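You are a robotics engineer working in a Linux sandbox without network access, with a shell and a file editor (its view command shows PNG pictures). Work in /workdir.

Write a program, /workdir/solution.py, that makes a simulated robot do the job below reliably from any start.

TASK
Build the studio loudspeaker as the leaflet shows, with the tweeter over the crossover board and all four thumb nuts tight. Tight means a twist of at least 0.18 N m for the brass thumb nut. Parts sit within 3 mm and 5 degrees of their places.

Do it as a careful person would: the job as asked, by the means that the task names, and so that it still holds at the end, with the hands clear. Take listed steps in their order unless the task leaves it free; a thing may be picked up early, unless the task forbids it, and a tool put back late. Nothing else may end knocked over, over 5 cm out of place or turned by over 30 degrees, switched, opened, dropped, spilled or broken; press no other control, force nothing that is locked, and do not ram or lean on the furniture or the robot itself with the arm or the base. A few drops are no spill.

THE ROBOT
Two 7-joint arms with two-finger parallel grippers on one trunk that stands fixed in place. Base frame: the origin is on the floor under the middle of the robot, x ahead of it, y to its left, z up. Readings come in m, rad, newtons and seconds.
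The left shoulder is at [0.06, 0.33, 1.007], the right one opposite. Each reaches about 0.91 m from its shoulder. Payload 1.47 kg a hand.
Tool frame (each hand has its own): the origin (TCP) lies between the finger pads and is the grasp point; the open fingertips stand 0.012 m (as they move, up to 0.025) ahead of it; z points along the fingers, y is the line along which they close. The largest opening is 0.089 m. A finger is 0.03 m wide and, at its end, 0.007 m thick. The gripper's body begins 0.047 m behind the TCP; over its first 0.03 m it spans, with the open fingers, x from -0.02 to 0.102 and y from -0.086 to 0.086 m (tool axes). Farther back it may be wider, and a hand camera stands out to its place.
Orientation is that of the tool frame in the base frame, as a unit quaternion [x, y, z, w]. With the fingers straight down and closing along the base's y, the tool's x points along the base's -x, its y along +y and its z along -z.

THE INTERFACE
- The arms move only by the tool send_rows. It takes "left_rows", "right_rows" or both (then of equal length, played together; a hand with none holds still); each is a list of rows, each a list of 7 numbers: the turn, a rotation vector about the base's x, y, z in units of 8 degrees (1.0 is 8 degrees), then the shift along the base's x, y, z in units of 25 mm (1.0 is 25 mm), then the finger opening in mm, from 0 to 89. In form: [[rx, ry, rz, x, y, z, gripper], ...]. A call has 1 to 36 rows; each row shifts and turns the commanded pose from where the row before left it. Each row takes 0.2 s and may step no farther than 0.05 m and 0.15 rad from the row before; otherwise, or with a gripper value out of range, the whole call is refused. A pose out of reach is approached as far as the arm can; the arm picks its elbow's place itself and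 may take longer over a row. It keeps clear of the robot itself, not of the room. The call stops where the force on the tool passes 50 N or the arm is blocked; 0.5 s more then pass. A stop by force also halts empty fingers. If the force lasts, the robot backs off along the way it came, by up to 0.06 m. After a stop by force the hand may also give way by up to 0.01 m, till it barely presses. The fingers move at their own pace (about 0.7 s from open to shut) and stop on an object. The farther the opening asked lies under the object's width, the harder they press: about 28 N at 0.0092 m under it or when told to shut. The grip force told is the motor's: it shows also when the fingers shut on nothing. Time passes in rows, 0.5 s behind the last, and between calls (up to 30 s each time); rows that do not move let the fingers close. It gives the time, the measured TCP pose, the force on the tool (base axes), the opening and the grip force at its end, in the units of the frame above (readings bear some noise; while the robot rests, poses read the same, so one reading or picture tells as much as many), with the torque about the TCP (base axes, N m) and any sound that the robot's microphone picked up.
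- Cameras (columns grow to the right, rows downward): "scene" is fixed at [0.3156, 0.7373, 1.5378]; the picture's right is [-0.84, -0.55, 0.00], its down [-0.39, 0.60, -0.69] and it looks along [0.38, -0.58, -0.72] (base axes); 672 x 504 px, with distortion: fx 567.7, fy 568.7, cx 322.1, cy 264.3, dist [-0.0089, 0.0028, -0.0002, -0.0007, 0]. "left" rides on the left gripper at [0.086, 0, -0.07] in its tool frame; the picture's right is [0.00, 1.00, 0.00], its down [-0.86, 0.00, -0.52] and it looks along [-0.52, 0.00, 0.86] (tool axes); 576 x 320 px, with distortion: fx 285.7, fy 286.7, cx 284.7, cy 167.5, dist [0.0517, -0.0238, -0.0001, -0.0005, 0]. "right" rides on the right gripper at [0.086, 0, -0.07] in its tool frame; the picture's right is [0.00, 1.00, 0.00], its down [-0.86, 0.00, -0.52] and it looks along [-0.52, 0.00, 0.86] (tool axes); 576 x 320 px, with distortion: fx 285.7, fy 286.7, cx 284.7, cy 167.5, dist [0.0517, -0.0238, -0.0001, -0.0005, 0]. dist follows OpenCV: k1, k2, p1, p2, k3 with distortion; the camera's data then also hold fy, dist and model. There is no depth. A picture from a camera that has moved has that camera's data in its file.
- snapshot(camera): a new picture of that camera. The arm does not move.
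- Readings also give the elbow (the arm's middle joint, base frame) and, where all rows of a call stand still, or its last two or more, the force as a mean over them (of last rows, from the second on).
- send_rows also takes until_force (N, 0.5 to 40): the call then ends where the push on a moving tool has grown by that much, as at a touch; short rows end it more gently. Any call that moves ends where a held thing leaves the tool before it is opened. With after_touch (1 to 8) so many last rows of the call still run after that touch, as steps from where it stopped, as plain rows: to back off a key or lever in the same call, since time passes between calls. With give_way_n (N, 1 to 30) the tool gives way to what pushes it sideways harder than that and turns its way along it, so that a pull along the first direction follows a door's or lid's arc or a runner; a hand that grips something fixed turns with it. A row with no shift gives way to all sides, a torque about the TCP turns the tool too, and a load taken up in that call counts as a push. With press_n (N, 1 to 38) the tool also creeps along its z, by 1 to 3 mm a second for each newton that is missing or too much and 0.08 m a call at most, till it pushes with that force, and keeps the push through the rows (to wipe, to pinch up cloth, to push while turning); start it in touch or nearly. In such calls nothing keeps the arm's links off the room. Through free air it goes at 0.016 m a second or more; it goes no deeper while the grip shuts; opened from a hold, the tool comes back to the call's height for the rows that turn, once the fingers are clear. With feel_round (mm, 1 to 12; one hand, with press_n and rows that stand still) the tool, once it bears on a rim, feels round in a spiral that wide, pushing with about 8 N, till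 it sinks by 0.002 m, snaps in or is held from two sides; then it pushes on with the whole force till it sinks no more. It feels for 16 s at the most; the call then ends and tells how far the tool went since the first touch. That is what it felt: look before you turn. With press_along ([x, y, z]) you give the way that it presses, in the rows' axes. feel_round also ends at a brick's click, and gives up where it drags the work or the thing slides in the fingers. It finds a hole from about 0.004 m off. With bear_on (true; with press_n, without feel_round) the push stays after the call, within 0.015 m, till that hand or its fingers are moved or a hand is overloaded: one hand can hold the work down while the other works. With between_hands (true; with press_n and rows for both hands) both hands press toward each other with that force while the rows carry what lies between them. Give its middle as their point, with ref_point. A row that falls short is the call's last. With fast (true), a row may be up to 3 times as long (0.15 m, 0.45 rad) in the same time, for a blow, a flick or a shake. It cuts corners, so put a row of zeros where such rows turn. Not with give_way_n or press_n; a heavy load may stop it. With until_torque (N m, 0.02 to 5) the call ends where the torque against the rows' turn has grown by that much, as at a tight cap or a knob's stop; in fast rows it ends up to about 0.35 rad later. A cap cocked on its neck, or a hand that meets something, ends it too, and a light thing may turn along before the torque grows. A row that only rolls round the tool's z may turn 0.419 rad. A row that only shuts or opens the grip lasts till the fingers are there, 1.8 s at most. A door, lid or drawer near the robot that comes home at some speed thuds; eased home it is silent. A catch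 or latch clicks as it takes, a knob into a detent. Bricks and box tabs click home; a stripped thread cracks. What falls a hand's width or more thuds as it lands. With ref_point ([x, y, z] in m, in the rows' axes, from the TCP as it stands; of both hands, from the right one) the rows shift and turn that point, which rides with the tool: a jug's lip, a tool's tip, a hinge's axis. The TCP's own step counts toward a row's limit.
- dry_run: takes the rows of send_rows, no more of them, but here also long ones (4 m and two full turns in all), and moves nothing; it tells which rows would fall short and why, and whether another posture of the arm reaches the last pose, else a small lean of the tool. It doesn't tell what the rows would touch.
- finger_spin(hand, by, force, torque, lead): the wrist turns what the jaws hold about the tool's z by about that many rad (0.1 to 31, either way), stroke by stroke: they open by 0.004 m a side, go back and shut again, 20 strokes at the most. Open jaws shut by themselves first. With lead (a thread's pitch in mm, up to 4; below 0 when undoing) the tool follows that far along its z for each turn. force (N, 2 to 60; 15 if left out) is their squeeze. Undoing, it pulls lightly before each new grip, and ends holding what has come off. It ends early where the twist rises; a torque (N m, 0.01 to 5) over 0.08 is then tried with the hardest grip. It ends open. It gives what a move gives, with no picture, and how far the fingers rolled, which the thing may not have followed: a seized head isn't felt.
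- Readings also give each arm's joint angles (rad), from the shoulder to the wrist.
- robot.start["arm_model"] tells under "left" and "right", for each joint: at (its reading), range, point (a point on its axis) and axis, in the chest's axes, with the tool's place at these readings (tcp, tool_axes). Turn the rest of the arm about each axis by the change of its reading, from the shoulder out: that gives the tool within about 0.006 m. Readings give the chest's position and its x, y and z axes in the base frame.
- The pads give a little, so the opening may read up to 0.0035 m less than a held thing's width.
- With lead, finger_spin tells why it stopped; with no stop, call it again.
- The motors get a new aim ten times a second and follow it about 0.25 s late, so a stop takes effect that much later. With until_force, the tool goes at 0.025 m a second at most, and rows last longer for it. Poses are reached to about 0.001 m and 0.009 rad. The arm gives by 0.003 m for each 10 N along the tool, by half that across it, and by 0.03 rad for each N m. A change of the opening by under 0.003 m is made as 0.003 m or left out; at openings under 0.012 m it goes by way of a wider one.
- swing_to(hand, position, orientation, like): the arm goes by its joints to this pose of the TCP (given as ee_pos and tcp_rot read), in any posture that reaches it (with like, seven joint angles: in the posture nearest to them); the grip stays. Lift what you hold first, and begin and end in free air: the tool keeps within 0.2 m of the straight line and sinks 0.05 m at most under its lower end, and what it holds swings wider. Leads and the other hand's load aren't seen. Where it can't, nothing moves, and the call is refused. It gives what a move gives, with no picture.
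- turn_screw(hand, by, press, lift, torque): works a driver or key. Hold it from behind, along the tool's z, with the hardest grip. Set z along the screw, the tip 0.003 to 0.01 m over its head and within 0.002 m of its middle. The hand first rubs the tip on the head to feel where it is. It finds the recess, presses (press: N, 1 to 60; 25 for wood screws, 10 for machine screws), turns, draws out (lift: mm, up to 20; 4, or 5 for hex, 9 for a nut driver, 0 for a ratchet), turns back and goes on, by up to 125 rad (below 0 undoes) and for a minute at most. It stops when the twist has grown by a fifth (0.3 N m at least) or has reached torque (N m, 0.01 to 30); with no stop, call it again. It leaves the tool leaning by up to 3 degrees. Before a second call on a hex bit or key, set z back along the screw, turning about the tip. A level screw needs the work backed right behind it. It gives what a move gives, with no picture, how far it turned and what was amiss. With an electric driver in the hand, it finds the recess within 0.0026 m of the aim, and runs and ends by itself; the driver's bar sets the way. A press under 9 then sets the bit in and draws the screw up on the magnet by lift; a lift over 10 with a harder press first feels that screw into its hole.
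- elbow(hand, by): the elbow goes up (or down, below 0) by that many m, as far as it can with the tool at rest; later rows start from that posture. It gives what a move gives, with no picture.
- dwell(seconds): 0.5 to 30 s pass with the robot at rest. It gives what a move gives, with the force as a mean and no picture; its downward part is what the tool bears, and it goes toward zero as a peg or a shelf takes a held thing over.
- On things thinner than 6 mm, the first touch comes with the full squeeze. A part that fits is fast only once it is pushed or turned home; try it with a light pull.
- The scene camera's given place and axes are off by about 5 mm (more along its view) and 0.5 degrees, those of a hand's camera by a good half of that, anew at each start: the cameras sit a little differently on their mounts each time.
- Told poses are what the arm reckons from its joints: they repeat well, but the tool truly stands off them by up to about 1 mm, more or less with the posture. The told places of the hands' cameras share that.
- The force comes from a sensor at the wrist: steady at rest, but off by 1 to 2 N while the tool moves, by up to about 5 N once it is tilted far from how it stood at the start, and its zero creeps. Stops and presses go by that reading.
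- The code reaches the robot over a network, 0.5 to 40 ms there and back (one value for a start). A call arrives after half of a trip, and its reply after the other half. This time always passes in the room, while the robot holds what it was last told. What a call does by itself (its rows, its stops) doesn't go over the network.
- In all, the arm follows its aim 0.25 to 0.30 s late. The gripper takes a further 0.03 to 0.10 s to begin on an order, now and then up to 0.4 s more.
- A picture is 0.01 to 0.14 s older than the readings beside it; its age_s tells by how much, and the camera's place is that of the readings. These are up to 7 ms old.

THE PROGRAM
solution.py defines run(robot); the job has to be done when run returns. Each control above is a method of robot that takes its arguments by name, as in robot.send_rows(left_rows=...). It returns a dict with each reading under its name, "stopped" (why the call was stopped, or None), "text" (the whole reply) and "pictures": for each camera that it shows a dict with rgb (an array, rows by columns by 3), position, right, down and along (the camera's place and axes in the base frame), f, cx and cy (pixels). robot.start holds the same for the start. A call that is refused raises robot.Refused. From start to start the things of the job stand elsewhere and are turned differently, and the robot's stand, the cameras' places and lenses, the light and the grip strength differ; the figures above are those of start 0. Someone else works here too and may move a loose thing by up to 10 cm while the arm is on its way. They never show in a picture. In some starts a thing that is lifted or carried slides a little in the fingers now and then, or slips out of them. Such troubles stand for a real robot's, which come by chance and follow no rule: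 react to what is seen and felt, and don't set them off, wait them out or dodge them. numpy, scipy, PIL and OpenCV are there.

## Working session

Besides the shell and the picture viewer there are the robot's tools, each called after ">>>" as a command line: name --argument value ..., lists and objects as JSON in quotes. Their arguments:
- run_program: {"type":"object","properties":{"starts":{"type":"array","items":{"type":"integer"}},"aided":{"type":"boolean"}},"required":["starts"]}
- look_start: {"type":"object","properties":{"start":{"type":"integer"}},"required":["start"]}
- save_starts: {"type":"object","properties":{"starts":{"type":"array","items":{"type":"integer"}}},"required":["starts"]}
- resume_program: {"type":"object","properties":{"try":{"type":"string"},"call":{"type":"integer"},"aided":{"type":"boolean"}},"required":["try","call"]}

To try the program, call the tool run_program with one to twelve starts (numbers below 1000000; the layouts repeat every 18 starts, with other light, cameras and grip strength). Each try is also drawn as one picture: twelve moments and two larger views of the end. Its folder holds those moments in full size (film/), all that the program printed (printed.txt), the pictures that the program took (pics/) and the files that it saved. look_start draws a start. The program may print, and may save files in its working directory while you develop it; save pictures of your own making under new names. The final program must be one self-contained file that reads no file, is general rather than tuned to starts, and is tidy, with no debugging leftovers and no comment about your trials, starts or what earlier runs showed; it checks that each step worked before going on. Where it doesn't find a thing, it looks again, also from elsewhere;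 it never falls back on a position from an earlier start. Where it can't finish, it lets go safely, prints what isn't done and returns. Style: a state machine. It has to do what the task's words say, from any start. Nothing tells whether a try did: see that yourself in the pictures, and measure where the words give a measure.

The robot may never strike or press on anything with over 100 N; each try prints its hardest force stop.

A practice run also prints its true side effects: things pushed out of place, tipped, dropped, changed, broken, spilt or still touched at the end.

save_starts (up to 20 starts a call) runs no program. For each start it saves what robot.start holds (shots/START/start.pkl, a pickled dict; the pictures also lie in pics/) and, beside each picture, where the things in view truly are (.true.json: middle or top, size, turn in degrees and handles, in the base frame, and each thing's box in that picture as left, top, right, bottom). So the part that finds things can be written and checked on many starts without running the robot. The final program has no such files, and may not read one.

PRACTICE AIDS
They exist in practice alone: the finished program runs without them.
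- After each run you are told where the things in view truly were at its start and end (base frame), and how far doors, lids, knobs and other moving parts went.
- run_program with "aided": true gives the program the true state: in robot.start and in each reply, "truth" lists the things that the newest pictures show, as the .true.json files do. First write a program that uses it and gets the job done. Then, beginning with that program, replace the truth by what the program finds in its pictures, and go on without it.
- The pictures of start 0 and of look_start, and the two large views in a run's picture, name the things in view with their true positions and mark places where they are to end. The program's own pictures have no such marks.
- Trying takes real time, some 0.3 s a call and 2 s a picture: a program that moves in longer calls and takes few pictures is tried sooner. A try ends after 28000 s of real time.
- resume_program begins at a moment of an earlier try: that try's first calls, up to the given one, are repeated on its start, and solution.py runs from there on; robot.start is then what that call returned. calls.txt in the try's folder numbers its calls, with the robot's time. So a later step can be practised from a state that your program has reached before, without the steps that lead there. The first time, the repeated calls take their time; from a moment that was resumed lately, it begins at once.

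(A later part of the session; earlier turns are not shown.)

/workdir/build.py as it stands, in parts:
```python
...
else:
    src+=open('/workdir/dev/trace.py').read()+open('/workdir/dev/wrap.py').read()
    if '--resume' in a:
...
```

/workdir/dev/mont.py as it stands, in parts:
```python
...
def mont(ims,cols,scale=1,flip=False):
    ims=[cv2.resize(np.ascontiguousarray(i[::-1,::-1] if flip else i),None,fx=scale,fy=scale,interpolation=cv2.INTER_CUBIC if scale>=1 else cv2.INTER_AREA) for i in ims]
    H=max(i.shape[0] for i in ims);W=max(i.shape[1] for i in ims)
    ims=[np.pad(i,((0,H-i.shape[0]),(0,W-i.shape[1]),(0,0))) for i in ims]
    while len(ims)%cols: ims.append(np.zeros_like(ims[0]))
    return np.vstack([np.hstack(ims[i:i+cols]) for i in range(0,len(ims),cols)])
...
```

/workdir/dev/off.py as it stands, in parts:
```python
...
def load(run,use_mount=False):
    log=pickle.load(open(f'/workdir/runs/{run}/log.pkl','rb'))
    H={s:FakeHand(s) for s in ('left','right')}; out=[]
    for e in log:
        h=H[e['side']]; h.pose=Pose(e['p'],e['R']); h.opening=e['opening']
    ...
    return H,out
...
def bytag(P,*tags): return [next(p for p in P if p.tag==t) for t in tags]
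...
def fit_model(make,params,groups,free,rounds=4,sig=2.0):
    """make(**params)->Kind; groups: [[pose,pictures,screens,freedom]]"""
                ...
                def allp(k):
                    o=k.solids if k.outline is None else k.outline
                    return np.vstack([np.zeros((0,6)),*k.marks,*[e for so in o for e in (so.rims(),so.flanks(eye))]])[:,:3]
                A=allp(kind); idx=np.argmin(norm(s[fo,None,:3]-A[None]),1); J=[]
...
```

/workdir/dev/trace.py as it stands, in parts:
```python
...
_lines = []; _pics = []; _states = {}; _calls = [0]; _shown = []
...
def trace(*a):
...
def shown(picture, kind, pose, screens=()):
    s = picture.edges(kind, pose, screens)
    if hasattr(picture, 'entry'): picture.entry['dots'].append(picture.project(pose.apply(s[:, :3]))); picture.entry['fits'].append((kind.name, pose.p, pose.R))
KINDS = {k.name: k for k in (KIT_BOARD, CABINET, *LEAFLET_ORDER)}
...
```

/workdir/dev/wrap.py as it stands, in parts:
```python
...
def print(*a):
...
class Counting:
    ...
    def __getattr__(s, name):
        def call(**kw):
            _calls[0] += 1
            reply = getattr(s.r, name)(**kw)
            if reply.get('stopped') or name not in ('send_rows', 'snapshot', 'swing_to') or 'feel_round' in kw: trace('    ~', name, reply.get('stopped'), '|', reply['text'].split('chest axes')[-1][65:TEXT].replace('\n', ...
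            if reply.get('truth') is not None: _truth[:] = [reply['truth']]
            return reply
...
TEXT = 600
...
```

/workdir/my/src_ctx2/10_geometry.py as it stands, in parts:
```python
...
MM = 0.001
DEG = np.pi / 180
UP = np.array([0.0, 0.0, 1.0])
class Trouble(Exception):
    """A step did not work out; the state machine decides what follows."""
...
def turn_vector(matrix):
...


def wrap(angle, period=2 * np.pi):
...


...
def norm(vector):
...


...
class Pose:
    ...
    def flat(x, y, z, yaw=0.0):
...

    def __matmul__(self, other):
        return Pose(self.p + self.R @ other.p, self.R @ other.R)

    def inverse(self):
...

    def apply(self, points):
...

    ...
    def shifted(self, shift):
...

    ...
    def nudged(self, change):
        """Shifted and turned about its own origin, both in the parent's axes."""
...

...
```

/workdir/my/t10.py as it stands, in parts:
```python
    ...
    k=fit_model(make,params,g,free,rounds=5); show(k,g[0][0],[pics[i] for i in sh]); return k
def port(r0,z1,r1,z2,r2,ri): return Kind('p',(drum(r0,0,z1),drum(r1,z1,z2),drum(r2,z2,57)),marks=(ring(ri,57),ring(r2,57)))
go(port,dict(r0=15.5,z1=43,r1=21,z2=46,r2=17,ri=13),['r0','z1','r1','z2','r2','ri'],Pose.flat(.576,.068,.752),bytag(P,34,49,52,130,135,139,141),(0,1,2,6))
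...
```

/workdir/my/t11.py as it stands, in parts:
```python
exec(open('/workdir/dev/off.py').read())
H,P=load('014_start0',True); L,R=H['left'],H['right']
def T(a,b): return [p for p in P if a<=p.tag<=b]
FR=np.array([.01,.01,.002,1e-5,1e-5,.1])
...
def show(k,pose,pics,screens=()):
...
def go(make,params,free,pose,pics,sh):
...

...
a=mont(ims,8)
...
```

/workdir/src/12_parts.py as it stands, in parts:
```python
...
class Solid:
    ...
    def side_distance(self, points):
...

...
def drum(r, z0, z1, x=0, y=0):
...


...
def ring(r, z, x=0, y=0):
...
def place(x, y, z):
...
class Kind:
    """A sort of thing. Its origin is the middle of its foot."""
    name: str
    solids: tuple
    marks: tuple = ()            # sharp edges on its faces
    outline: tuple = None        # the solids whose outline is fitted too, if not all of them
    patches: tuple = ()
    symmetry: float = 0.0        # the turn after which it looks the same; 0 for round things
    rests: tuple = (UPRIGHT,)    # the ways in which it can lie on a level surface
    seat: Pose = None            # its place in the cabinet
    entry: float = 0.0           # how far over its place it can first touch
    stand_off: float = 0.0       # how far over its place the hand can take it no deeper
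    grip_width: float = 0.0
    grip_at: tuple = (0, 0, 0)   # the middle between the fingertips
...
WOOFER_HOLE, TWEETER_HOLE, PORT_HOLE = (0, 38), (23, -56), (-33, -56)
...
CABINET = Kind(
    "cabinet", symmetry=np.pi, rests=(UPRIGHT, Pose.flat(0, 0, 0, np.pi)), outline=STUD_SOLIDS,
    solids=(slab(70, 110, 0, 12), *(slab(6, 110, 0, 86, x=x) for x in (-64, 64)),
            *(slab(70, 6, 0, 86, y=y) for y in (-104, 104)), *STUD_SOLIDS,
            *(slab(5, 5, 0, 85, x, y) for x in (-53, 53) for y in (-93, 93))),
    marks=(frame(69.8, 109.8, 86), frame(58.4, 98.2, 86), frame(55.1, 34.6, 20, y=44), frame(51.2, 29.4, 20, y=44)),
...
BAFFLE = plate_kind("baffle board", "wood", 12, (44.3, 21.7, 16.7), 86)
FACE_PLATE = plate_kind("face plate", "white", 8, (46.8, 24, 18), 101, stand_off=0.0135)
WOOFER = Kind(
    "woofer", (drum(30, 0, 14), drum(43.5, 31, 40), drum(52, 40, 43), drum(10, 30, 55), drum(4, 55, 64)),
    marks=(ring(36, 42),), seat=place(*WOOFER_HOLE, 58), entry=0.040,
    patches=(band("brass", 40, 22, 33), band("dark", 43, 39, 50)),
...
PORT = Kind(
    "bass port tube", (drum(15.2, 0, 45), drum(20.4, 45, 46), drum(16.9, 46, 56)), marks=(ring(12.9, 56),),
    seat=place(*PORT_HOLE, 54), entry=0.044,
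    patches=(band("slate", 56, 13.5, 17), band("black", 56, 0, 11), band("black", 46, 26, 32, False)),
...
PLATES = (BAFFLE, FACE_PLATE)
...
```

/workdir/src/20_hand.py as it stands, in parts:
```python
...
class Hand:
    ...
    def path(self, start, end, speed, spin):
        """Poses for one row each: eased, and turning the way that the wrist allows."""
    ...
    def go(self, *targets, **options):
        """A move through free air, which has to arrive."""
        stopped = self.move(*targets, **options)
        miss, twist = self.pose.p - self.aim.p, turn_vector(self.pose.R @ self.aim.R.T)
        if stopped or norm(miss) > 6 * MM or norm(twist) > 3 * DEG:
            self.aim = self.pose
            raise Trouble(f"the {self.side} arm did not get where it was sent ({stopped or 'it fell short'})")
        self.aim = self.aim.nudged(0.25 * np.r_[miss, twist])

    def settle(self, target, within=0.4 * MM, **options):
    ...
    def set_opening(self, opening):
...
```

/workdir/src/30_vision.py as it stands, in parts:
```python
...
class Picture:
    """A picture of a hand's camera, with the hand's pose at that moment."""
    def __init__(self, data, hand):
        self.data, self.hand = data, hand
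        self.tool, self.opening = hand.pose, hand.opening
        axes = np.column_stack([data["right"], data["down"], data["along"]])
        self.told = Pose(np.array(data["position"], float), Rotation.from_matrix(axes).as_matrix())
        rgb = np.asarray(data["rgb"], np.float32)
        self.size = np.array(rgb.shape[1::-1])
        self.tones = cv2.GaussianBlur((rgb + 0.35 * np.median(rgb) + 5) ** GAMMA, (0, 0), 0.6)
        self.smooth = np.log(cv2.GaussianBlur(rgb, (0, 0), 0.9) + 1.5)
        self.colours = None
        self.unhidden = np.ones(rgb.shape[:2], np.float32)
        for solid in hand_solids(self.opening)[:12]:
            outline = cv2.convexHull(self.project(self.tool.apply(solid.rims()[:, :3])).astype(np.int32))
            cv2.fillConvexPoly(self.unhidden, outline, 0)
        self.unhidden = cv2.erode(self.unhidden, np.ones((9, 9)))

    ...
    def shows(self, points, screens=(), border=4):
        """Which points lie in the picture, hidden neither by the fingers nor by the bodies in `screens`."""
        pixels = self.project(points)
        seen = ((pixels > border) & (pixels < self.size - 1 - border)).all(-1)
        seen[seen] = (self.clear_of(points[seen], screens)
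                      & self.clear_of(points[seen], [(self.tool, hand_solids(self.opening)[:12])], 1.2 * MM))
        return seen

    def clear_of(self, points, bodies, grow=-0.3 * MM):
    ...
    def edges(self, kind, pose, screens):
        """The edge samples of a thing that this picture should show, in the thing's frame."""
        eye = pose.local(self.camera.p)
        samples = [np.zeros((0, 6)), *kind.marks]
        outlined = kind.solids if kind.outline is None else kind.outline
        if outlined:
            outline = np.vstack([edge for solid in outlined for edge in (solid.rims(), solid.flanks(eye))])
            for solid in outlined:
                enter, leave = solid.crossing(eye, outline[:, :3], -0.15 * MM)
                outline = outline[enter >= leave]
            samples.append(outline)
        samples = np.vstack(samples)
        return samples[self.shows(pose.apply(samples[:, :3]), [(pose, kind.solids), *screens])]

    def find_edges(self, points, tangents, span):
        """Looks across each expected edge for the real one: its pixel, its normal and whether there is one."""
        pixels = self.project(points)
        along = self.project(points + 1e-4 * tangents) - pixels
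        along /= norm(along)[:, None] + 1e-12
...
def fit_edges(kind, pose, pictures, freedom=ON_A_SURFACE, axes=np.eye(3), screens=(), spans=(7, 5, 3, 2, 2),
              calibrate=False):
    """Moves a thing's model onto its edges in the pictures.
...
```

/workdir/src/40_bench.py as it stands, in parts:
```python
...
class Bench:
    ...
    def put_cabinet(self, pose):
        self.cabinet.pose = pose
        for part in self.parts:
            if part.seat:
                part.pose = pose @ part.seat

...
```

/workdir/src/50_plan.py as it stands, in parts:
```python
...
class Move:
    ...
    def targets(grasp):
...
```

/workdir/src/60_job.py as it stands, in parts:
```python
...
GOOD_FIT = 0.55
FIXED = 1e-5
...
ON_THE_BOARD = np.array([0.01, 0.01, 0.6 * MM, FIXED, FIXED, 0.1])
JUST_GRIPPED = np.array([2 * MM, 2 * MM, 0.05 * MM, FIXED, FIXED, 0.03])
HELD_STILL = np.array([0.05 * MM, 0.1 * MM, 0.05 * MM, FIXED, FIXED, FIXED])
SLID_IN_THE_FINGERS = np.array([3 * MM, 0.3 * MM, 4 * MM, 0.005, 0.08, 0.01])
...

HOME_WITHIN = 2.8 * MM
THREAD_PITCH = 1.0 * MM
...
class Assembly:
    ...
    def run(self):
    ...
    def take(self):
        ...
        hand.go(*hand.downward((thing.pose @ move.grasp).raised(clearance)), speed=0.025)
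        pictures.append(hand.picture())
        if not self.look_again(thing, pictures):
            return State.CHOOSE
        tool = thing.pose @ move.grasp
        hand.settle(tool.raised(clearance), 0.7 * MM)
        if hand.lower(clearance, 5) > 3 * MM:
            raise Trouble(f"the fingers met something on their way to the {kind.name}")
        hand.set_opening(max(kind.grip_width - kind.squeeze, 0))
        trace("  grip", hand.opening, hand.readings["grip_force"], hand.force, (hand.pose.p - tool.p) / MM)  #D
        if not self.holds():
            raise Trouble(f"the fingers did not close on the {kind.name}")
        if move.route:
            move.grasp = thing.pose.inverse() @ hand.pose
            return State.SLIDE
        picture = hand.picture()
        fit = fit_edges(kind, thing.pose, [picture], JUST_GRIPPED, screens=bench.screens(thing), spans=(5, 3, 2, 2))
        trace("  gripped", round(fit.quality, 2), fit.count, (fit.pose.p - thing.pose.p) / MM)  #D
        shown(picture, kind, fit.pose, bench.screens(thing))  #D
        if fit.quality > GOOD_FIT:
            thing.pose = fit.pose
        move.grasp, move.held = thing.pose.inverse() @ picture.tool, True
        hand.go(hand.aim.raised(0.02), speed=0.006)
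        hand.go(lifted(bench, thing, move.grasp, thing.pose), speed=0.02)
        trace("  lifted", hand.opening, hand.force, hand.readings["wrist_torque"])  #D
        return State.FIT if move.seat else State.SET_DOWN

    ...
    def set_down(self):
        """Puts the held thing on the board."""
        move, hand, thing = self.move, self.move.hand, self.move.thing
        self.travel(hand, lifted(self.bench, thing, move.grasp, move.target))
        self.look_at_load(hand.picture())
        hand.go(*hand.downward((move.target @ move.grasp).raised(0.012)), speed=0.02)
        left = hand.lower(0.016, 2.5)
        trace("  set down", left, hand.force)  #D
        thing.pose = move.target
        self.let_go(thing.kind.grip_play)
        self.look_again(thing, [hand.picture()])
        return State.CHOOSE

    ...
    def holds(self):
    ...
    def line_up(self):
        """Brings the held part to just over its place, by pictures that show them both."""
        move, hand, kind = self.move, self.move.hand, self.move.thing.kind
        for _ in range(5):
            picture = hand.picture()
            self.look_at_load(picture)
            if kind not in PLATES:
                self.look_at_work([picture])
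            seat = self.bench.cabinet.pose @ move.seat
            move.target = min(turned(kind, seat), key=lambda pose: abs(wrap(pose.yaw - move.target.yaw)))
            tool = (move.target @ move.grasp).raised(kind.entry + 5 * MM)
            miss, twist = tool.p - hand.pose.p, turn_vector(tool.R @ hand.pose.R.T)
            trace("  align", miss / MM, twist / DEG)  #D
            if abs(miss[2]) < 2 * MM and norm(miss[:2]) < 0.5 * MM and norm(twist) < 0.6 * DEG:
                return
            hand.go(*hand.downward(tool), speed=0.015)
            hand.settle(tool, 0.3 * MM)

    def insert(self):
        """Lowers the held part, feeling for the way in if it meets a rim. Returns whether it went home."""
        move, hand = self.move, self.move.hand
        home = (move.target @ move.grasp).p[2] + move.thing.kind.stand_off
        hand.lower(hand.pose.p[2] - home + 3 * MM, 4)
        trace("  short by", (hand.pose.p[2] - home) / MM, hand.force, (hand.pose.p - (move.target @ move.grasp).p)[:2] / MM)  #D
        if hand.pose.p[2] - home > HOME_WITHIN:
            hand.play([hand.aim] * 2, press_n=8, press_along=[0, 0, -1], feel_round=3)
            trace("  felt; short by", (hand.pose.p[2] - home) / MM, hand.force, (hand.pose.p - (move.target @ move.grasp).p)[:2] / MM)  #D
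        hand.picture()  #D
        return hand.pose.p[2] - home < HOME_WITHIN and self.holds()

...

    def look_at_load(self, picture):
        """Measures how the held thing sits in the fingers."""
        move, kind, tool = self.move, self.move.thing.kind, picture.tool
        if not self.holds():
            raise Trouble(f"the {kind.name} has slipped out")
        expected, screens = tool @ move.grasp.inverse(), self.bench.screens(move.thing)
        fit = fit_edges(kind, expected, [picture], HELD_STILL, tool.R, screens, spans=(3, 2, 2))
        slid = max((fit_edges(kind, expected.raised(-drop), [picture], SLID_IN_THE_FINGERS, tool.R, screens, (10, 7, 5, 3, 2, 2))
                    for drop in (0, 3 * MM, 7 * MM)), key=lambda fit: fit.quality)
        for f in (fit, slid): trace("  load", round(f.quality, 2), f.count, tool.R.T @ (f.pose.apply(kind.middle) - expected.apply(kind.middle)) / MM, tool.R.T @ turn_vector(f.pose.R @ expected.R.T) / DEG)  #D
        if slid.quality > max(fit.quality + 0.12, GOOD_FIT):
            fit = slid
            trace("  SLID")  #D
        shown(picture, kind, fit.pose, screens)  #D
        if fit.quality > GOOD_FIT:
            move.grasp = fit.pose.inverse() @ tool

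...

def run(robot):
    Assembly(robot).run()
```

View /workdir/my/a.png

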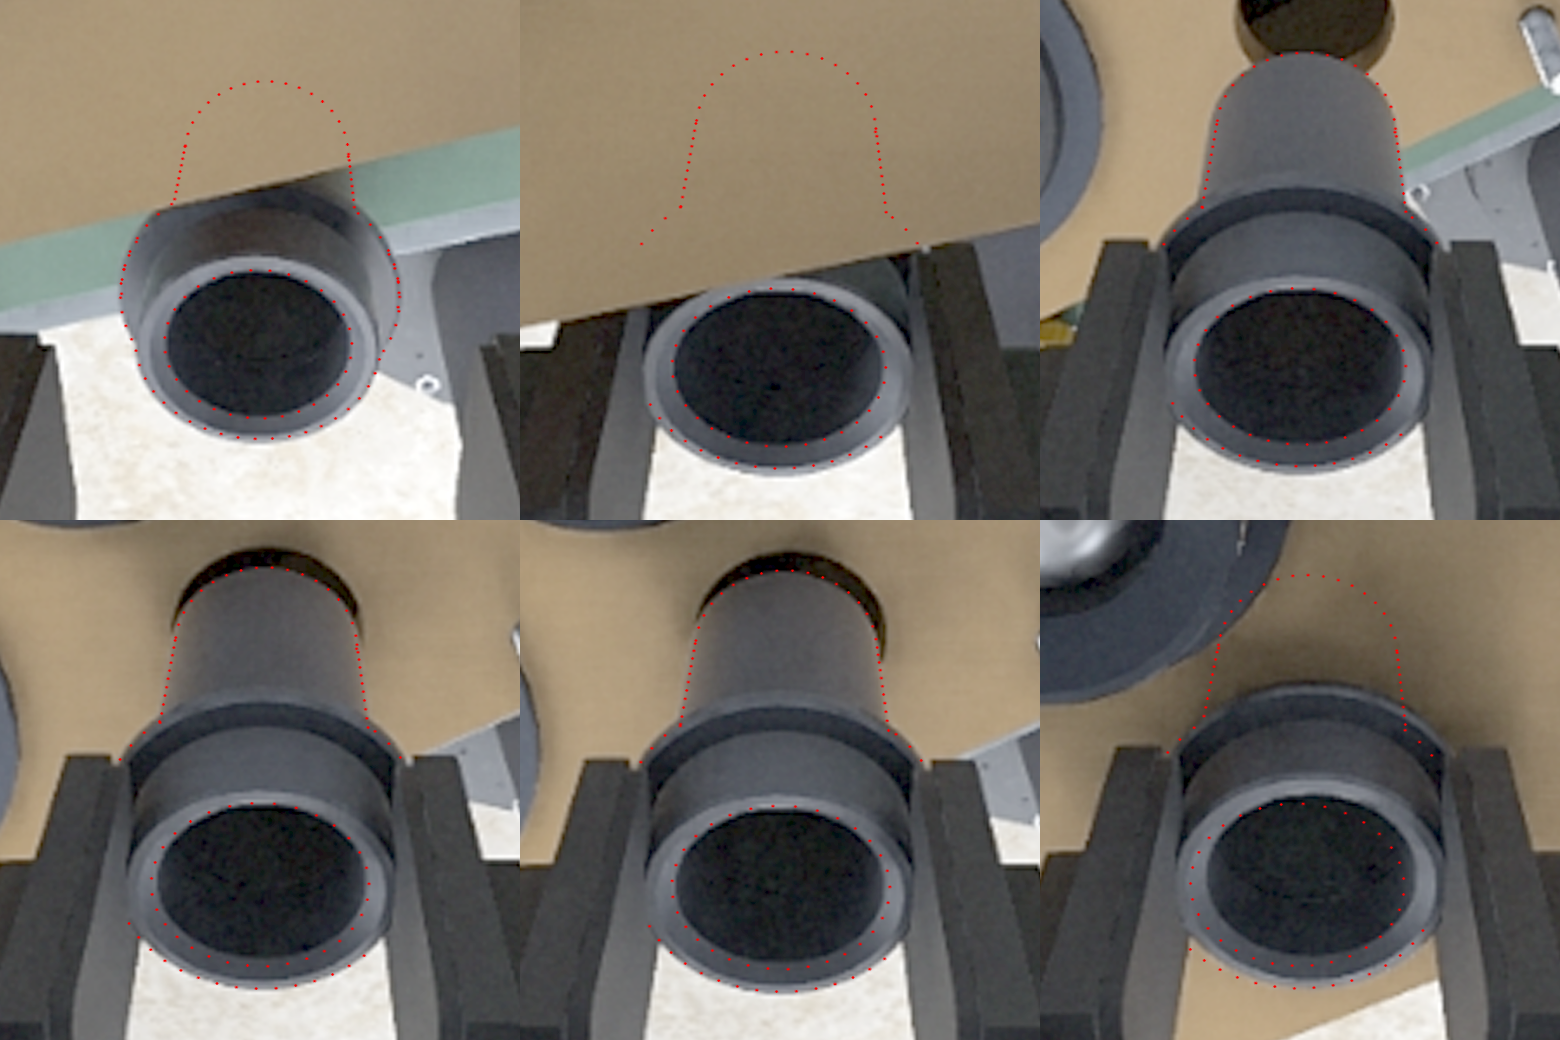

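```bash
cd /workdir; python3 - <<'E'
s=open('my/t10.py').read().split('def port')[0]
open('my/t11.py','w').write(s+'''
H2,P2=load('015_start0',True)
def port(r0,z1,r1,z2,r2,z3,ri,zi): return Kind('p',(drum(r0,0,z1),drum(r1,z1,z2),drum(r2,z2,z3)),marks=(ring(ri,zi),ring(r2,z3)),)
d=dict(r0=15.3,z1=42.5,r1=20.6,z2=44.5,r2=16.9,z3=56.5,ri=12.9,zi=54)
import types
def port2(**k):
    K=port(**k); return K
_e=Picture.edges
def edges(self,kind,pose,screens):
    s=_e(self,replace(kind,marks=kind.marks[1:]),pose,screens); m=kind.marks[0]; return np.vstack([s,m[self.shows(pose.apply(m[:,:3]))]])
Picture.edges=edges
g=[[Pose.flat(.576,.067,.7512),bytag(P,49,52,135,139,141),(),FR*[1,1,.05,1,1,1]]]
for t,z in ((250,.8930),(291,.893),(311,.8935),(365,.893)):
    p=bytag(P2,t)[0]; tr=[t for t in p.entry['truth'] if 'port' in t['name']][0]; print(tr['centre'],tr['tilt'])
    pose=fit_edges(port(**d),Pose.flat(*tr['centre'][:2],tr['centre'][2]-.0293),[p]).pose
    g.append([pose,[p],(),np.array([.002,.002,.0002,.01,.01,1e-5])])
k=fit_model(port,d,g,list(d),rounds=6)
show(k,g[0][0],g[0][1][:4])
for x in g[1:]: show(k,x[0],x[1])
cv2.imwrite('my/a.png',mont(ims,4))
''')
E
python3 my/t11.py
```

```text
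[0.586, 0.02, 0.922] 1
[0.498, 0.1, 0.92] 1
[0.585, 0.018, 0.922] 0
[0.588, 0.017, 0.922] 1
{'r0': '15.86±0.04', 'z1': '43.79±0.14', 'r1': '21.25±0.04', 'z2': '43.89±0.13', 'r2': '16.37±0.03', 'z3': '57.16±0.07', 'ri': '12.96±0.03', 'zi': '55.09±0.07'} med res 0.25
    [0.5762 0.0665 0.7513] -34.33
    [0.5851 0.02   0.8928] -0.0
    [0.4972 0.0999 0.891 ] 0.01
    [0.5836 0.017  0.8926] 0.0
    [0.588  0.0159 0.8923] 0.01
```

View /workdir/my/a.png

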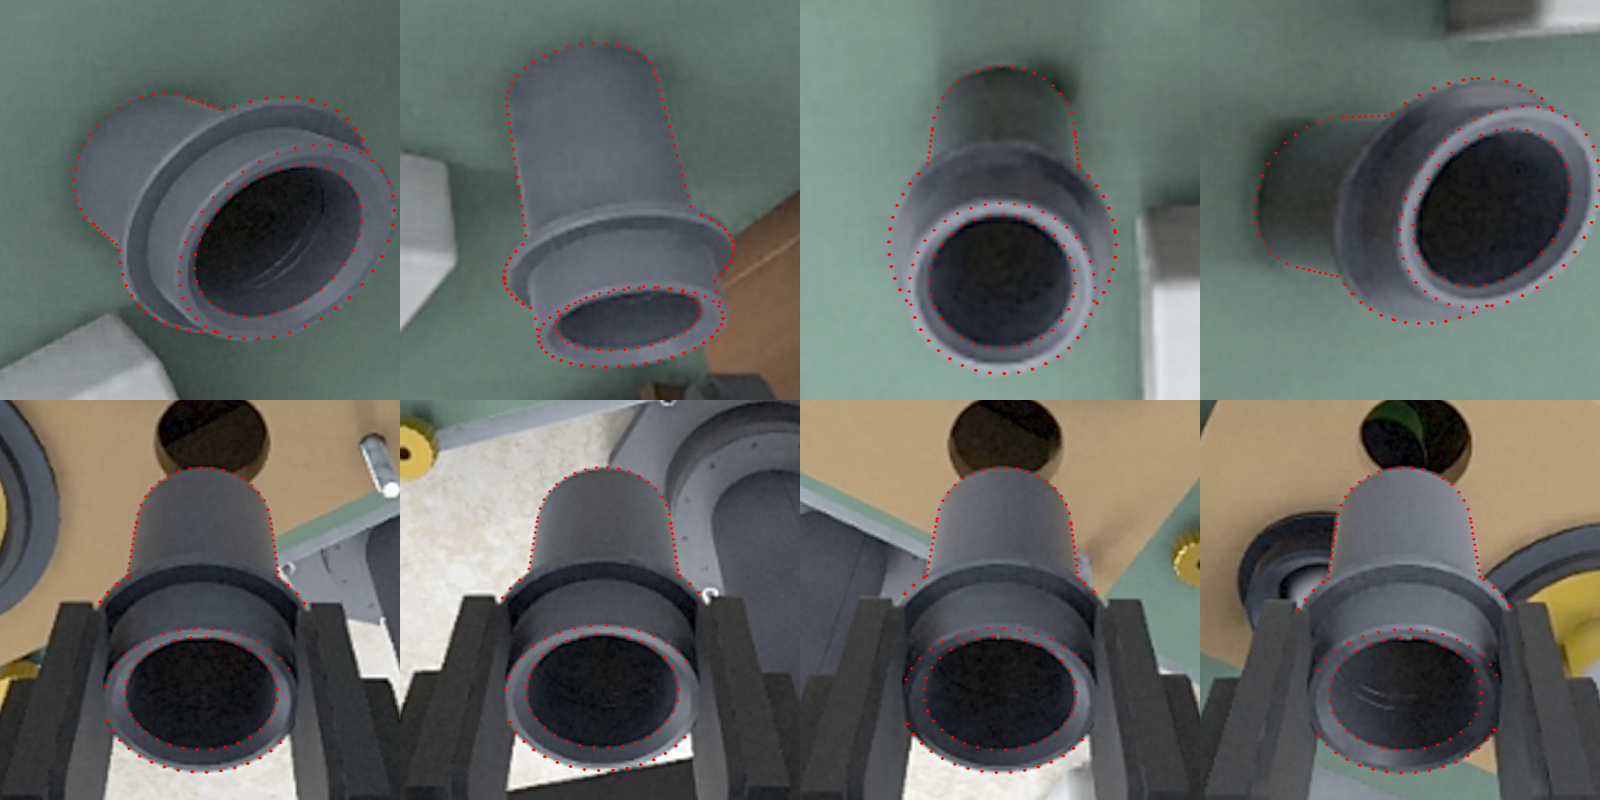

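```bash
cd /workdir; python3 - <<'E'
import sys; sys.path.insert(0,'dev'); from sub import sub
sub('src/12_parts.py',"(drum(15.2, 0, 45), drum(20.4, 45, 46), drum(16.9, 46, 56)), marks=(ring(12.9, 56),),\n    seat=place(*PORT_HOLE, 54), entry=0.044,",
"(drum(15.9, 0, 43), drum(21, 43, 44.5), drum(16.6, 44.5, 57)),\n    marks=(ring(16.4, 57),), sunk_marks=(ring(13, 55),), seat=place(*PORT_HOLE, 56), entry=0.042,",
"    outline: tuple = None ","    sunk_marks: tuple = ()       # the same in shallow hollows of its top\n    outline: tuple = None ",
"marks=(ring(36, 42),)","sunk_marks=(ring(36, 42),)")
sub('src/30_vision.py',"""        samples = np.vstack(samples)
        return samples[self.shows(pose.apply(samples[:, :3]), [(pose, kind.solids), *screens])]""",
"""        samples = np.vstack(samples)
        samples = samples[self.clear_of(pose.apply(samples[:, :3]), [(pose, kind.solids)])]
        if eye[2] > kind.height + 0.8 * norm(eye[:2]):
            sunk = np.vstack([np.zeros((0, 6)), *kind.sunk_marks])
            raised = [solid for solid in kind.solids if solid.side_distance(sunk).min(initial=1) > 0]
            samples = np.vstack([samples, sunk[self.clear_of(pose.apply(sunk[:, :3]), [(pose, raised)])]])
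        return samples[self.shows(pose.apply(samples[:, :3]), screens)]""",
"        self.colours = None\n","        self.colours = None\n        self.load = []           # the body of what the hand holds, where it hides other things\n",
"(self.clear_of(points[seen], screens)\n","(self.clear_of(points[seen], [*screens, *self.load])\n")
s=open('my/t10.py').read().split('def port')[0]
open('my/t11.py','w').write(s+'''
def wo(z1,z2,r,ri,zi): return Kind('p',(drum(30,0,14),drum(43.5,31,z1),drum(r,z1,z2),drum(10,30,55),drum(4,55,64)),outline=(drum(r,z1,z2),),sunk_marks=(ring(ri,zi),))
d=dict(z1=40,z2=43,r=52,ri=36,zi=42)
go(wo,d,['r','ri','zi'],Pose.flat(.565,.46,.752),T(76,91),(0,2,4,5))
cv2.imwrite('my/a.png',mont(ims,4))
''')
sub('dev/off.py',"*k.marks,","*k.marks,*k.sunk_marks,")
E
python3 my/t11.py
```

```text
{'r': '51.78±0.03', 'ri': '35.84±0.02', 'zi': '42.61±0.10'} med res 0.15
    [0.5648 0.4589 0.7508] -0.91
```

View /workdir/my/a.png

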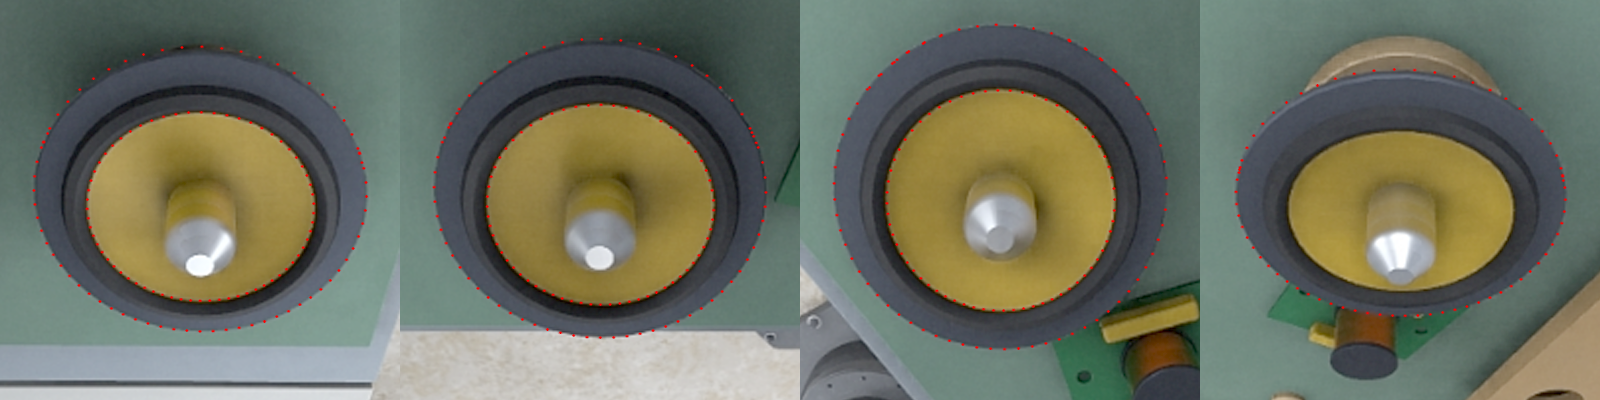

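```bash
cd /workdir; python3 - <<'E'
import sys; sys.path.insert(0,'dev'); from sub import sub
sub('src/12_parts.py',"ring(36, 42)","ring(35.9, 42.5)","drum(52, 40, 43)","drum(51.9, 40.5, 43)","drum(43.5, 31, 40)","drum(43.5, 31, 40.5)")
sub('src/30_vision.py',"kind.height + 0.8 * norm","kind.height + 0.6 * norm")
sub('src/40_bench.py',"""        self.cabinet.pose = pose
        for part in self.parts:
            if part.seat:
                part.pose = pose @ part.seat""","""        self.cabinet.pose = Pose.flat(*pose.p, pose.yaw)
        for part in self.parts:
            if part.seat:
                part.pose = self.cabinet.pose @ part.seat""")
sub('src/10_geometry.py',"return Pose(self.p + self.R @ other.p, self.R @ other.R)","R = self.R @ other.R\n        return Pose(self.p + self.R @ other.p, 1.5 * R - 0.5 * R @ R.T @ R)    # rounding errors must not pile up")
sub('src/20_hand.py','''        stopped = self.move(*targets, **options)
        miss, twist = self.pose.p - self.aim.p, turn_vector(self.pose.R @ self.aim.R.T)
        if stopped or norm(miss) > 6 * MM or norm(twist) > 3 * DEG:
            self.aim = self.pose
            raise Trouble(f"the {self.side} arm did not get where it was sent ({stopped or 'it fell short'})")
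        self.aim = self.aim.nudged(0.25 * np.r_[miss, twist])
''','''        for way in (targets, targets[-1:]):
            stopped = self.move(*way, **options)
            miss, twist = self.pose.p - self.aim.p, turn_vector(self.pose.R @ self.aim.R.T)
            if not stopped and norm(miss) < 4 * MM and norm(twist) < 2 * DEG:
                self.aim = self.aim.nudged(0.25 * np.r_[miss, twist])
                return
            trace("  missed", stopped, miss / MM, twist / DEG)  #D
            self.aim = self.pose
            if stopped or norm(miss) > 0.02:
                break
        raise Trouble(f"the {self.side} arm did not get where it was sent ({stopped or 'it fell short'})")
''')
s=open('src/60_job.py').read()
a=s.index("    def look_at_load"); b=s.index("def run(robot)")
s=s[:a]+'''    def look_at_load(self, freedom):
        """Takes a picture and measures in it how the held thing sits in the fingers."""
        move, kind, picture = self.move, self.move.thing.kind, self.move.hand.picture()
        if not self.holds():
            raise Trouble(f"the {kind.name} has slipped out")
        tool, screens = picture.tool, self.bench.screens(move.thing)
        expected = tool @ move.grasp.inverse()
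        fit = fit_edges(kind, expected, [picture], freedom, tool.R, screens, spans=(5, 3, 2, 2))
        slid = max((fit_edges(kind, expected.raised(-drop), [picture], SLID_IN_THE_FINGERS, tool.R, screens, (10, 7, 5, 3, 2, 2))
                    for drop in (0, 3 * MM, 7 * MM)), key=lambda fit: fit.quality)
        far = norm(fit.pose.apply(kind.middle) - expected.apply(kind.middle)) > 1.8 * MM
        for f in (fit, slid): trace("  load", round(f.quality, 2), f.count, tool.R.T @ (f.pose.apply(kind.middle) - expected.apply(kind.middle)) / MM, tool.R.T @ turn_vector(f.pose.R @ expected.R.T) / DEG)  #D
        if slid.quality > max(fit.quality + (0 if far else 0.2), GOOD_FIT):
            fit = slid
            trace("  SLID")  #D
        shown(picture, kind, fit.pose, screens)  #D
        if fit.quality > GOOD_FIT:
            move.grasp = fit.pose.inverse() @ tool
        picture.load = [(tool @ move.grasp.inverse(), kind.solids)]
        return picture

    def look_at_work(self, pictures):
        """Measures where the cabinet stands, by the uppermost edges of what is built."""
        bench = self.bench
        top = next((part for part in (bench.part(FACE_PLATE), bench.part(BAFFLE)) if part.seat), bench.cabinet)
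        screens = bench.screens(top, *(part for part in bench.loose if self.move and part is self.move.thing))
        fit = fit_edges(top.kind, top.pose, pictures, ON_THE_BOARD, screens=screens, spans=(10, 7, 5, 3, 2))
        trace("  work", round(fit.quality, 2), fit.count, (fit.pose.p - top.pose.p) / MM, round(wrap(fit.pose.yaw - top.pose.yaw) / DEG, 2))  #D
        shown(pictures[-1], top.kind, fit.pose, screens)  #D
        if fit.quality > GOOD_FIT and fit.count > 40:
            bench.put_cabinet(fit.pose @ top.pose.inverse() @ bench.cabinet.pose)


'''+s[b:]
a=s.index("        picture = hand.picture()\n        fit = fit_edges(kind, thing.pose, [picture], JUST"); b=s.index("        hand.go(hand.aim.raised(0.02), speed=0.006)")
s=s[:a]+"        move.held = True\n"+s[b:]
open('src/60_job.py','w').write(s)
sub('src/60_job.py',"""        hand.set_opening(max(kind.grip_width - kind.squeeze, 0))
""","""        across = hand.pose.R[:, 1]
        move.grasp = thing.pose.shifted(across * ((hand.pose.p - tool.p) @ across)).inverse() @ hand.pose
        hand.set_opening(max(kind.grip_width - kind.squeeze, 0))
""","            move.grasp = thing.pose.inverse() @ hand.pose\n","",
"JUST_GRIPPED = np.array([2 * MM, 2 * MM, 0.05 * MM, FIXED, FIXED, 0.03])","JUST_LIFTED = np.array([0.4 * MM, 0.5 * MM, 0.15 * MM, 0.002, 0.004, 0.01])",
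"        self.look_at_load(hand.picture())\n","        self.look_at_load(JUST_LIFTED)\n",
"""        for _ in range(5):
            picture = hand.picture()
            self.look_at_load(picture)
            if kind not in PLATES:
                self.look_at_work([picture])
""","""        pictures = []
        for _ in range(5):
            pictures.append(self.look_at_load(HELD_STILL if pictures else JUST_LIFTED))
            if kind not in PLATES and len(pictures) <= 2:
                self.look_at_work(pictures)
""","HOME_WITHIN = 2.8 * MM","HOME_WITHIN = 4 * MM","        hand.picture()  #D\n","")
sub('dev/trace.py',"    if hasattr(picture, 'entry'): picture.entry['dots']","""    for t in sorted(getattr(picture, 'entry', {}).get('truth') or [], key=lambda t: norm(t['centre'] - pose.p)):
        if kind.name in t['name']:
            _lines[-1] += f"   ERR {np.round((pose.apply(UP * (.124 if kind is CABINET else kind.height) / 2) - t['centre']) / MM, 1)} t{t['tilt']}"; break
    if hasattr(picture, 'entry'): picture.entry['dots']""")
sub('dev/wrap.py',"if reply.get('stopped') or name not in ('send_rows', 'snapshot', 'swing_to') or 'feel_round' in kw: trace('    ~', name, reply.get('stopped'), '|', reply['text'].split('chest axes')[-1][65:TEXT].replace('\\n', ' ; '))",
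"if reply.get('stopped') and 'as much as was asked' not in reply['stopped'] or name == 'finger_spin' or 'feel_round' in kw: trace('    ~', name, reply.get('stopped'), '|', reply['text'].split(']]')[-1].split('truth')[0][:TEXT].replace('\\n', ' ; ') if not reply.get('stopped') else '')")
E
cat > my/e_few.py <<'E'
MOST_TROUBLES = 2
E
python3 build.py dev my/e_few.py
```

```text
(no output)
```

>>> run_program --starts '[0,1,3,4,5,9]' --aided true

```text
start 0: the program ran to its end; ended at 464 s after 240 calls; force stops 0; side effects: none; picture: runs/016_start0/film.png
truly, at the start (base frame, m): crossover board middle [0.584, 0.353, 0.769], turned 79.0 degrees; damping block middle [0.535, -0.014, 0.767], turned 3.0 degrees; baffle board middle [0.735, 0.395, 0.774], turned -90.0 degrees; woofer middle [0.565, 0.46, 0.784], turned -90.0 degrees; tweeter middle [0.522, -0.198, 0.769], turned 51.0 degrees; bass port tube middle [0.501, 0.1, 0.78], turned -31.0 degrees; loudspeaker face plate middle [0.735, -0.155, 0.772], turned -90.0 degrees; brass thumb nut middle [0.639, -0.154, 0.761], turned 0.0 degrees; brass thumb nut middle [0.598, -0.135, 0.761], turned -88.0 degrees; brass thumb nut middle [0.481, 0.194, 0.761], turned 178.0 degrees; brass thumb nut middle [0.546, -0.105, 0.761], turned 139.0 degrees; loudspeaker kit board middle [0.655, 0.12, 0.754], turned -90.0 degrees; loudspeaker cabinet middle [0.717, 0.12, 0.814], turned -90.0 degrees
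truly, at the end (base frame, m): crossover board middle [0.619, 0.022, 0.781], turned 89.0 degrees; damping block middle [0.618, 0.117, 0.779], turned -91.0 degrees; baffle board middle [0.619, 0.075, 0.844], turned -90.0 degrees; woofer middle [0.575, 0.411, 0.791], turned -91.0 degrees; loudspeaker face plate middle [0.735, -0.155, 0.772], turned -90.0 degrees; brass thumb nut middle [0.639, -0.154, 0.761], turned 0.0 degrees; brass thumb nut middle [0.598, -0.135, 0.761], turned -88.0 degrees; brass thumb nut middle [0.481, 0.194, 0.761], turned 178.0 degrees
[163] fit: the left arm did not get where it was sent (stopped in row 7 (left hand): the held thing left the tool; the commanded pose is now the measured one)
[237] not done: the woofer is not in its place
[237] not done: the tweeter is not in its place
[237] not done: the bass port tube is not in its place
[237] not done: the face plate is not in its place
[237] not done: the thumb nut is not in its place
[237] not done: the thumb nut is not in its place
[237] not done: the thumb nut is not in its place
[237] not done: the thumb nut is not in its place
[237] not done: the thumb nuts are not all tight
calls 240 pics 68 cpu 35

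start 1: the program ran to its end; ended at 684 s after 370 calls; force stops 0; side effects: none; picture: runs/016_start1/film.png
truly, at the start (base frame, m): crossover board middle [0.563, 0.32, 0.769], turned -90.0 degrees; damping block middle [0.55, -0.114, 0.767], turned 35.0 degrees; baffle board middle [0.735, 0.395, 0.774], turned -90.0 degrees; woofer middle [0.578, 0.558, 0.784], turned 56.0 degrees; tweeter middle [0.521, -0.256, 0.769], turned 6.0 degrees; bass port tube middle [0.559, 0.13, 0.78], turned 169.0 degrees; loudspeaker face plate middle [0.735, -0.155, 0.772], turned -90.0 degrees; brass thumb nut middle [0.53, 0.181, 0.761], turned -176.0 degrees; brass thumb nut middle [0.535, 0.064, 0.761], turned -94.0 degrees; brass thumb nut middle [0.564, -0.011, 0.761], turned 148.0 degrees; brass thumb nut middle [0.595, -0.29, 0.761], turned -57.0 degrees; loudspeaker kit board middle [0.655, 0.12, 0.754], turned -90.0 degrees; loudspeaker cabinet middle [0.717, 0.12, 0.814], turned -90.0 degrees
truly, at the end (base frame, m): baffle board middle [0.595, 0.105, 0.844], turned -90.0 degrees; woofer middle [0.595, 0.143, 0.842], turned 56.0 degrees; tweeter middle [0.618, 0.049, 0.847], turned 21.0 degrees; bass port tube middle [0.562, 0.049, 0.836], turned 154.0 degrees; loudspeaker face plate middle [0.596, 0.104, 0.857], turned -90.0 degrees; brass thumb nut middle [0.653, 0.2, 0.873], turned -167.0 degrees; brass thumb nut middle [0.5, -0.179, 0.761], turned -109.0 degrees; brass thumb nut middle [0.621, -0.073, 0.761], turned 148.0 degrees; brass thumb nut middle [0.595, -0.29, 0.761], turned -57.0 degrees; loudspeaker cabinet middle [0.596, 0.105, 0.814], turned -90.0 degrees; loudspeaker kit board middle [0.655, 0.12, 0.754], turned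 -90.0 degrees; loudspeaker leaflet middle [1.0, 0.024, 0.873], turned -78.0 degrees
[105] set_down: the left arm did not get where it was sent (stopped in row 9 (left hand): the held thing left the tool; the commanded pose is now the measured one)
[361] run_down: the left arm did not get where it was sent (it fell short)
[365] take: the left arm did not get where it was sent (it fell short)
[369] not done: the thumb nut is not in its place
[369] not done: the thumb nut is not in its place
[369] not done: the thumb nut is not in its place
[369] not done: the thumb nuts are not all tight
[370] finish: the left arm did not get where it was sent (it fell short)
calls 370 pics 88 cpu 47

start 3: the program ran to its end; ended at 547 s after 309 calls; force stops 0; side effects: none; picture: runs/016_start3/film.png
truly, at the start (base frame, m): crossover board middle [0.504, 0.233, 0.769], turned 174.0 degrees; damping block middle [0.535, -0.027, 0.767], turned 79.0 degrees; baffle board middle [0.735, 0.295, 0.774], turned -90.0 degrees; woofer middle [0.564, 0.439, 0.784], turned 75.0 degrees; tweeter middle [0.578, -0.363, 0.769], turned 87.0 degrees; bass port tube middle [0.521, 0.142, 0.78], turned -154.0 degrees; loudspeaker face plate middle [0.735, -0.255, 0.772], turned -90.0 degrees; brass thumb nut middle [0.604, 0.261, 0.761], turned 152.0 degrees; brass thumb nut middle [0.564, 0.047, 0.761], turned 37.0 degrees; brass thumb nut middle [0.618, -0.11, 0.761], turned 3.0 degrees; brass thumb nut middle [0.589, 0.155, 0.761], turned -115.0 degrees; loudspeaker kit board middle [0.655, 0.02, 0.754], turned -90.0 degrees; loudspeaker cabinet middle [0.717, 0.02, 0.814], turned -90.0 degrees
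truly, at the end (base frame, m): baffle board middle [0.638, 0.006, 0.844], turned -90.0 degrees; woofer middle [0.638, 0.045, 0.842], turned 75.0 degrees; tweeter middle [0.661, -0.049, 0.847], turned 117.0 degrees; bass port tube middle [0.523, 0.143, 0.78], turned -155.0 degrees; loudspeaker face plate middle [0.735, -0.255, 0.772], turned -90.0 degrees; brass thumb nut middle [0.604, 0.261, 0.761], turned 152.0 degrees; brass thumb nut middle [0.503, 0.006, 0.761], turned -8.0 degrees; brass thumb nut middle [0.516, -0.159, 0.761], turned 18.0 degrees; brass thumb nut middle [0.589, 0.155, 0.761], turned -115.0 degrees
[258] fit: the left arm did not get where it was sent (it fell short)
[278] fit: the left arm did not get where it was sent (it fell short)
[298] fit: the left arm did not get where it was sent (it fell short)
[307] not done: the bass port tube is not in its place
[307] not done: the face plate is not in its place
[307] not done: the thumb nut is not in its place
[307] not done: the thumb nut is not in its place
[307] not done: the thumb nut is not in its place
[307] not done: the thumb nut is not in its place
[307] not done: the thumb nuts are not all tight
calls 309 pics 73 cpu 39

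start 4: the program ran to its end; ended at 602 s after 338 calls; force stops 0; side effects: none; picture: runs/016_start4/film.png
truly, at the start (base frame, m): crossover board middle [0.563, 0.22, 0.769], turned -90.0 degrees; damping block middle [0.547, -0.141, 0.767], turned 9.0 degrees; baffle board middle [0.735, 0.295, 0.774], turned -90.0 degrees; woofer middle [0.516, 0.428, 0.784], turned 126.0 degrees; tweeter middle [0.619, -0.349, 0.769], turned -3.0 degrees; bass port tube middle [0.57, 0.054, 0.78], turned 23.0 degrees; loudspeaker face plate middle [0.735, -0.255, 0.772], turned -90.0 degrees; brass thumb nut middle [0.622, -0.145, 0.761], turned 142.0 degrees; brass thumb nut middle [0.512, -0.265, 0.761], turned -118.0 degrees; brass thumb nut middle [0.487, 0.073, 0.761], turned 65.0 degrees; brass thumb nut middle [0.487, 0.172, 0.761], turned 132.0 degrees; loudspeaker kit board middle [0.655, 0.02, 0.754], turned -90.0 degrees; loudspeaker cabinet middle [0.717, 0.02, 0.814], turned -90.0 degrees
truly, at the end (base frame, m): baffle board middle [0.637, -0.001, 0.844], turned -89.0 degrees; woofer middle [0.637, 0.037, 0.842], turned 127.0 degrees; tweeter middle [0.661, -0.056, 0.847], turned 28.0 degrees; bass port tube middle [0.605, -0.056, 0.836], turned 39.0 degrees; loudspeaker face plate middle [0.637, -0.001, 0.857], turned -89.0 degrees; brass thumb nut middle [0.692, 0.096, 0.873], turned 124.0 degrees; brass thumb nut middle [0.55, 0.223, 0.761], turned 134.0 degrees; loudspeaker cabinet middle [0.637, 0.0, 0.814], turned -89.0 degrees; loudspeaker kit board middle [0.655, 0.02, 0.754], turned -90.0 degrees; loudspeaker leaflet middle [0.997, -0.061, 0.873], turned -104.0 degrees
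[328] run_down: the left arm did not get where it was sent (it fell short)
[332] take: the left arm did not get where it was sent (it fell short)
[337] search: the left arm did not get where it was sent (it fell short)
[337] not done: the thumb nut is not in its place
[337] not done: the thumb nut is not in its place
[337] not done: the thumb nut is not in its place
[337] not done: the thumb nuts are not all tight
[338] finish: the left arm did not get where it was sent (it fell short)
calls 338 pics 79 cpu 39

start 5: the program ran to its end; ended at 618 s after 339 calls; force stops 0; side effects: none; picture: runs/016_start5/film.png
truly, at the start (base frame, m): crossover board middle [0.534, 0.278, 0.769], turned -180.0 degrees; damping block middle [0.533, -0.393, 0.767], turned 45.0 degrees; baffle board middle [0.735, 0.295, 0.774], turned -90.0 degrees; woofer middle [0.523, 0.434, 0.784], turned -134.0 degrees; tweeter middle [0.612, -0.285, 0.769], turned -95.0 degrees; bass port tube middle [0.486, -0.029, 0.78], turned 21.0 degrees; loudspeaker face plate middle [0.735, -0.255, 0.772], turned -90.0 degrees; brass thumb nut middle [0.546, 0.078, 0.761], turned -123.0 degrees; brass thumb nut middle [0.617, -0.084, 0.761], turned 25.0 degrees; brass thumb nut middle [0.563, -0.064, 0.761], turned 83.0 degrees; brass thumb nut middle [0.488, -0.099, 0.761], turned -50.0 degrees; loudspeaker kit board middle [0.655, 0.02, 0.754], turned -90.0 degrees; loudspeaker cabinet middle [0.717, 0.02, 0.814], turned -90.0 degrees
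truly, at the end (base frame, m): baffle board middle [0.652, 0.007, 0.844], turned -90.0 degrees; woofer middle [0.653, 0.045, 0.842], turned -134.0 degrees; tweeter middle [0.676, -0.05, 0.847], turned -66.0 degrees; bass port tube middle [0.619, -0.049, 0.836], turned 36.0 degrees; loudspeaker face plate middle [0.653, 0.007, 0.857], turned -90.0 degrees; brass thumb nut middle [0.546, 0.078, 0.761], turned -123.0 degrees; brass thumb nut middle [0.709, 0.103, 0.873], turned 11.0 degrees; loudspeaker cabinet middle [0.653, 0.007, 0.814], turned -90.0 degrees; loudspeaker kit board middle [0.655, 0.02, 0.754], turned -90.0 degrees; loudspeaker leaflet middle [0.997, -0.038, 0.873], turned -88.0 degrees
[329] run_down: the left arm did not get where it was sent (it fell short)
[333] take: the left arm did not get where it was sent (it fell short)
[338] search: the left arm did not get where it was sent (it fell short)
[338] not done: the thumb nut is not in its place
[338] not done: the thumb nut is not in its place
[338] not done: the thumb nut is not in its place
[338] not done: the thumb nuts are not all tight
[339] finish: the left arm did not get where it was sent (it fell short)
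calls 339 pics 79 cpu 36

start 9: the program ran to its end; ended at 81 s after 34 calls; force stops 0; side effects: none; picture: runs/016_start9/film.png
truly, at the start (base frame, m): crossover board middle [0.55, 0.186, 0.769], turned 57.0 degrees; damping block middle [0.536, -0.21, 0.767], turned -149.0 degrees; baffle board middle [0.735, 0.245, 0.774], turned -90.0 degrees; woofer middle [0.571, 0.4, 0.784], turned 121.0 degrees; tweeter middle [0.52, -0.368, 0.769], turned 81.0 degrees; bass port tube middle [0.509, -0.048, 0.78], turned 145.0 degrees; loudspeaker face plate middle [0.735, -0.305, 0.772], turned -90.0 degrees; brass thumb nut middle [0.506, 0.012, 0.761], turned -139.0 degrees; brass thumb nut middle [0.592, -0.301, 0.761], turned -39.0 degrees; brass thumb nut middle [0.516, 0.282, 0.761], turned -111.0 degrees; brass thumb nut middle [0.6, 0.01, 0.761], turned 33.0 degrees; loudspeaker kit board middle [0.655, -0.03, 0.754], turned -90.0 degrees; loudspeaker cabinet middle [0.717, -0.03, 0.814], turned -90.0 degrees
truly, at the end (base frame, m): crossover board middle [0.55, 0.186, 0.769], turned 57.0 degrees; damping block middle [0.536, -0.21, 0.767], turned -149.0 degrees; baffle board middle [0.735, 0.245, 0.774], turned -90.0 degrees; woofer middle [0.571, 0.4, 0.784], turned 121.0 degrees; tweeter middle [0.52, -0.368, 0.769], turned 81.0 degrees; bass port tube middle [0.509, -0.048, 0.78], turned 145.0 degrees; loudspeaker face plate middle [0.735, -0.305, 0.772], turned -90.0 degrees; brass thumb nut middle [0.506, 0.012, 0.761], turned -139.0 degrees; brass thumb nut middle [0.592, -0.301, 0.761], turned -39.0 degrees; brass thumb nut middle [0.516, 0.282, 0.761], turned -111.0 degrees; brass thumb nut middle [0.6, 0.01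, 0.761], turned 33.0 degrees
[32] no way to go on was found
[32] not done: the damping block is not in its place
[32] not done: the crossover board is not in its place
[32] not done: the baffle board is not in its place
[32] not done: the woofer is not in its place
[32] not done: the tweeter is not in its place
[32] not done: the bass port tube is not in its place
[32] not done: the face plate is not in its place
[32] not done: the thumb nut is not in its place
[32] not done: the thumb nut is not in its place
[32] not done: the thumb nut is not in its place
[32] not done: the thumb nut is not in its place
[32] not done: the thumb nuts are not all tight
calls 34 pics 14 cpu 23
```

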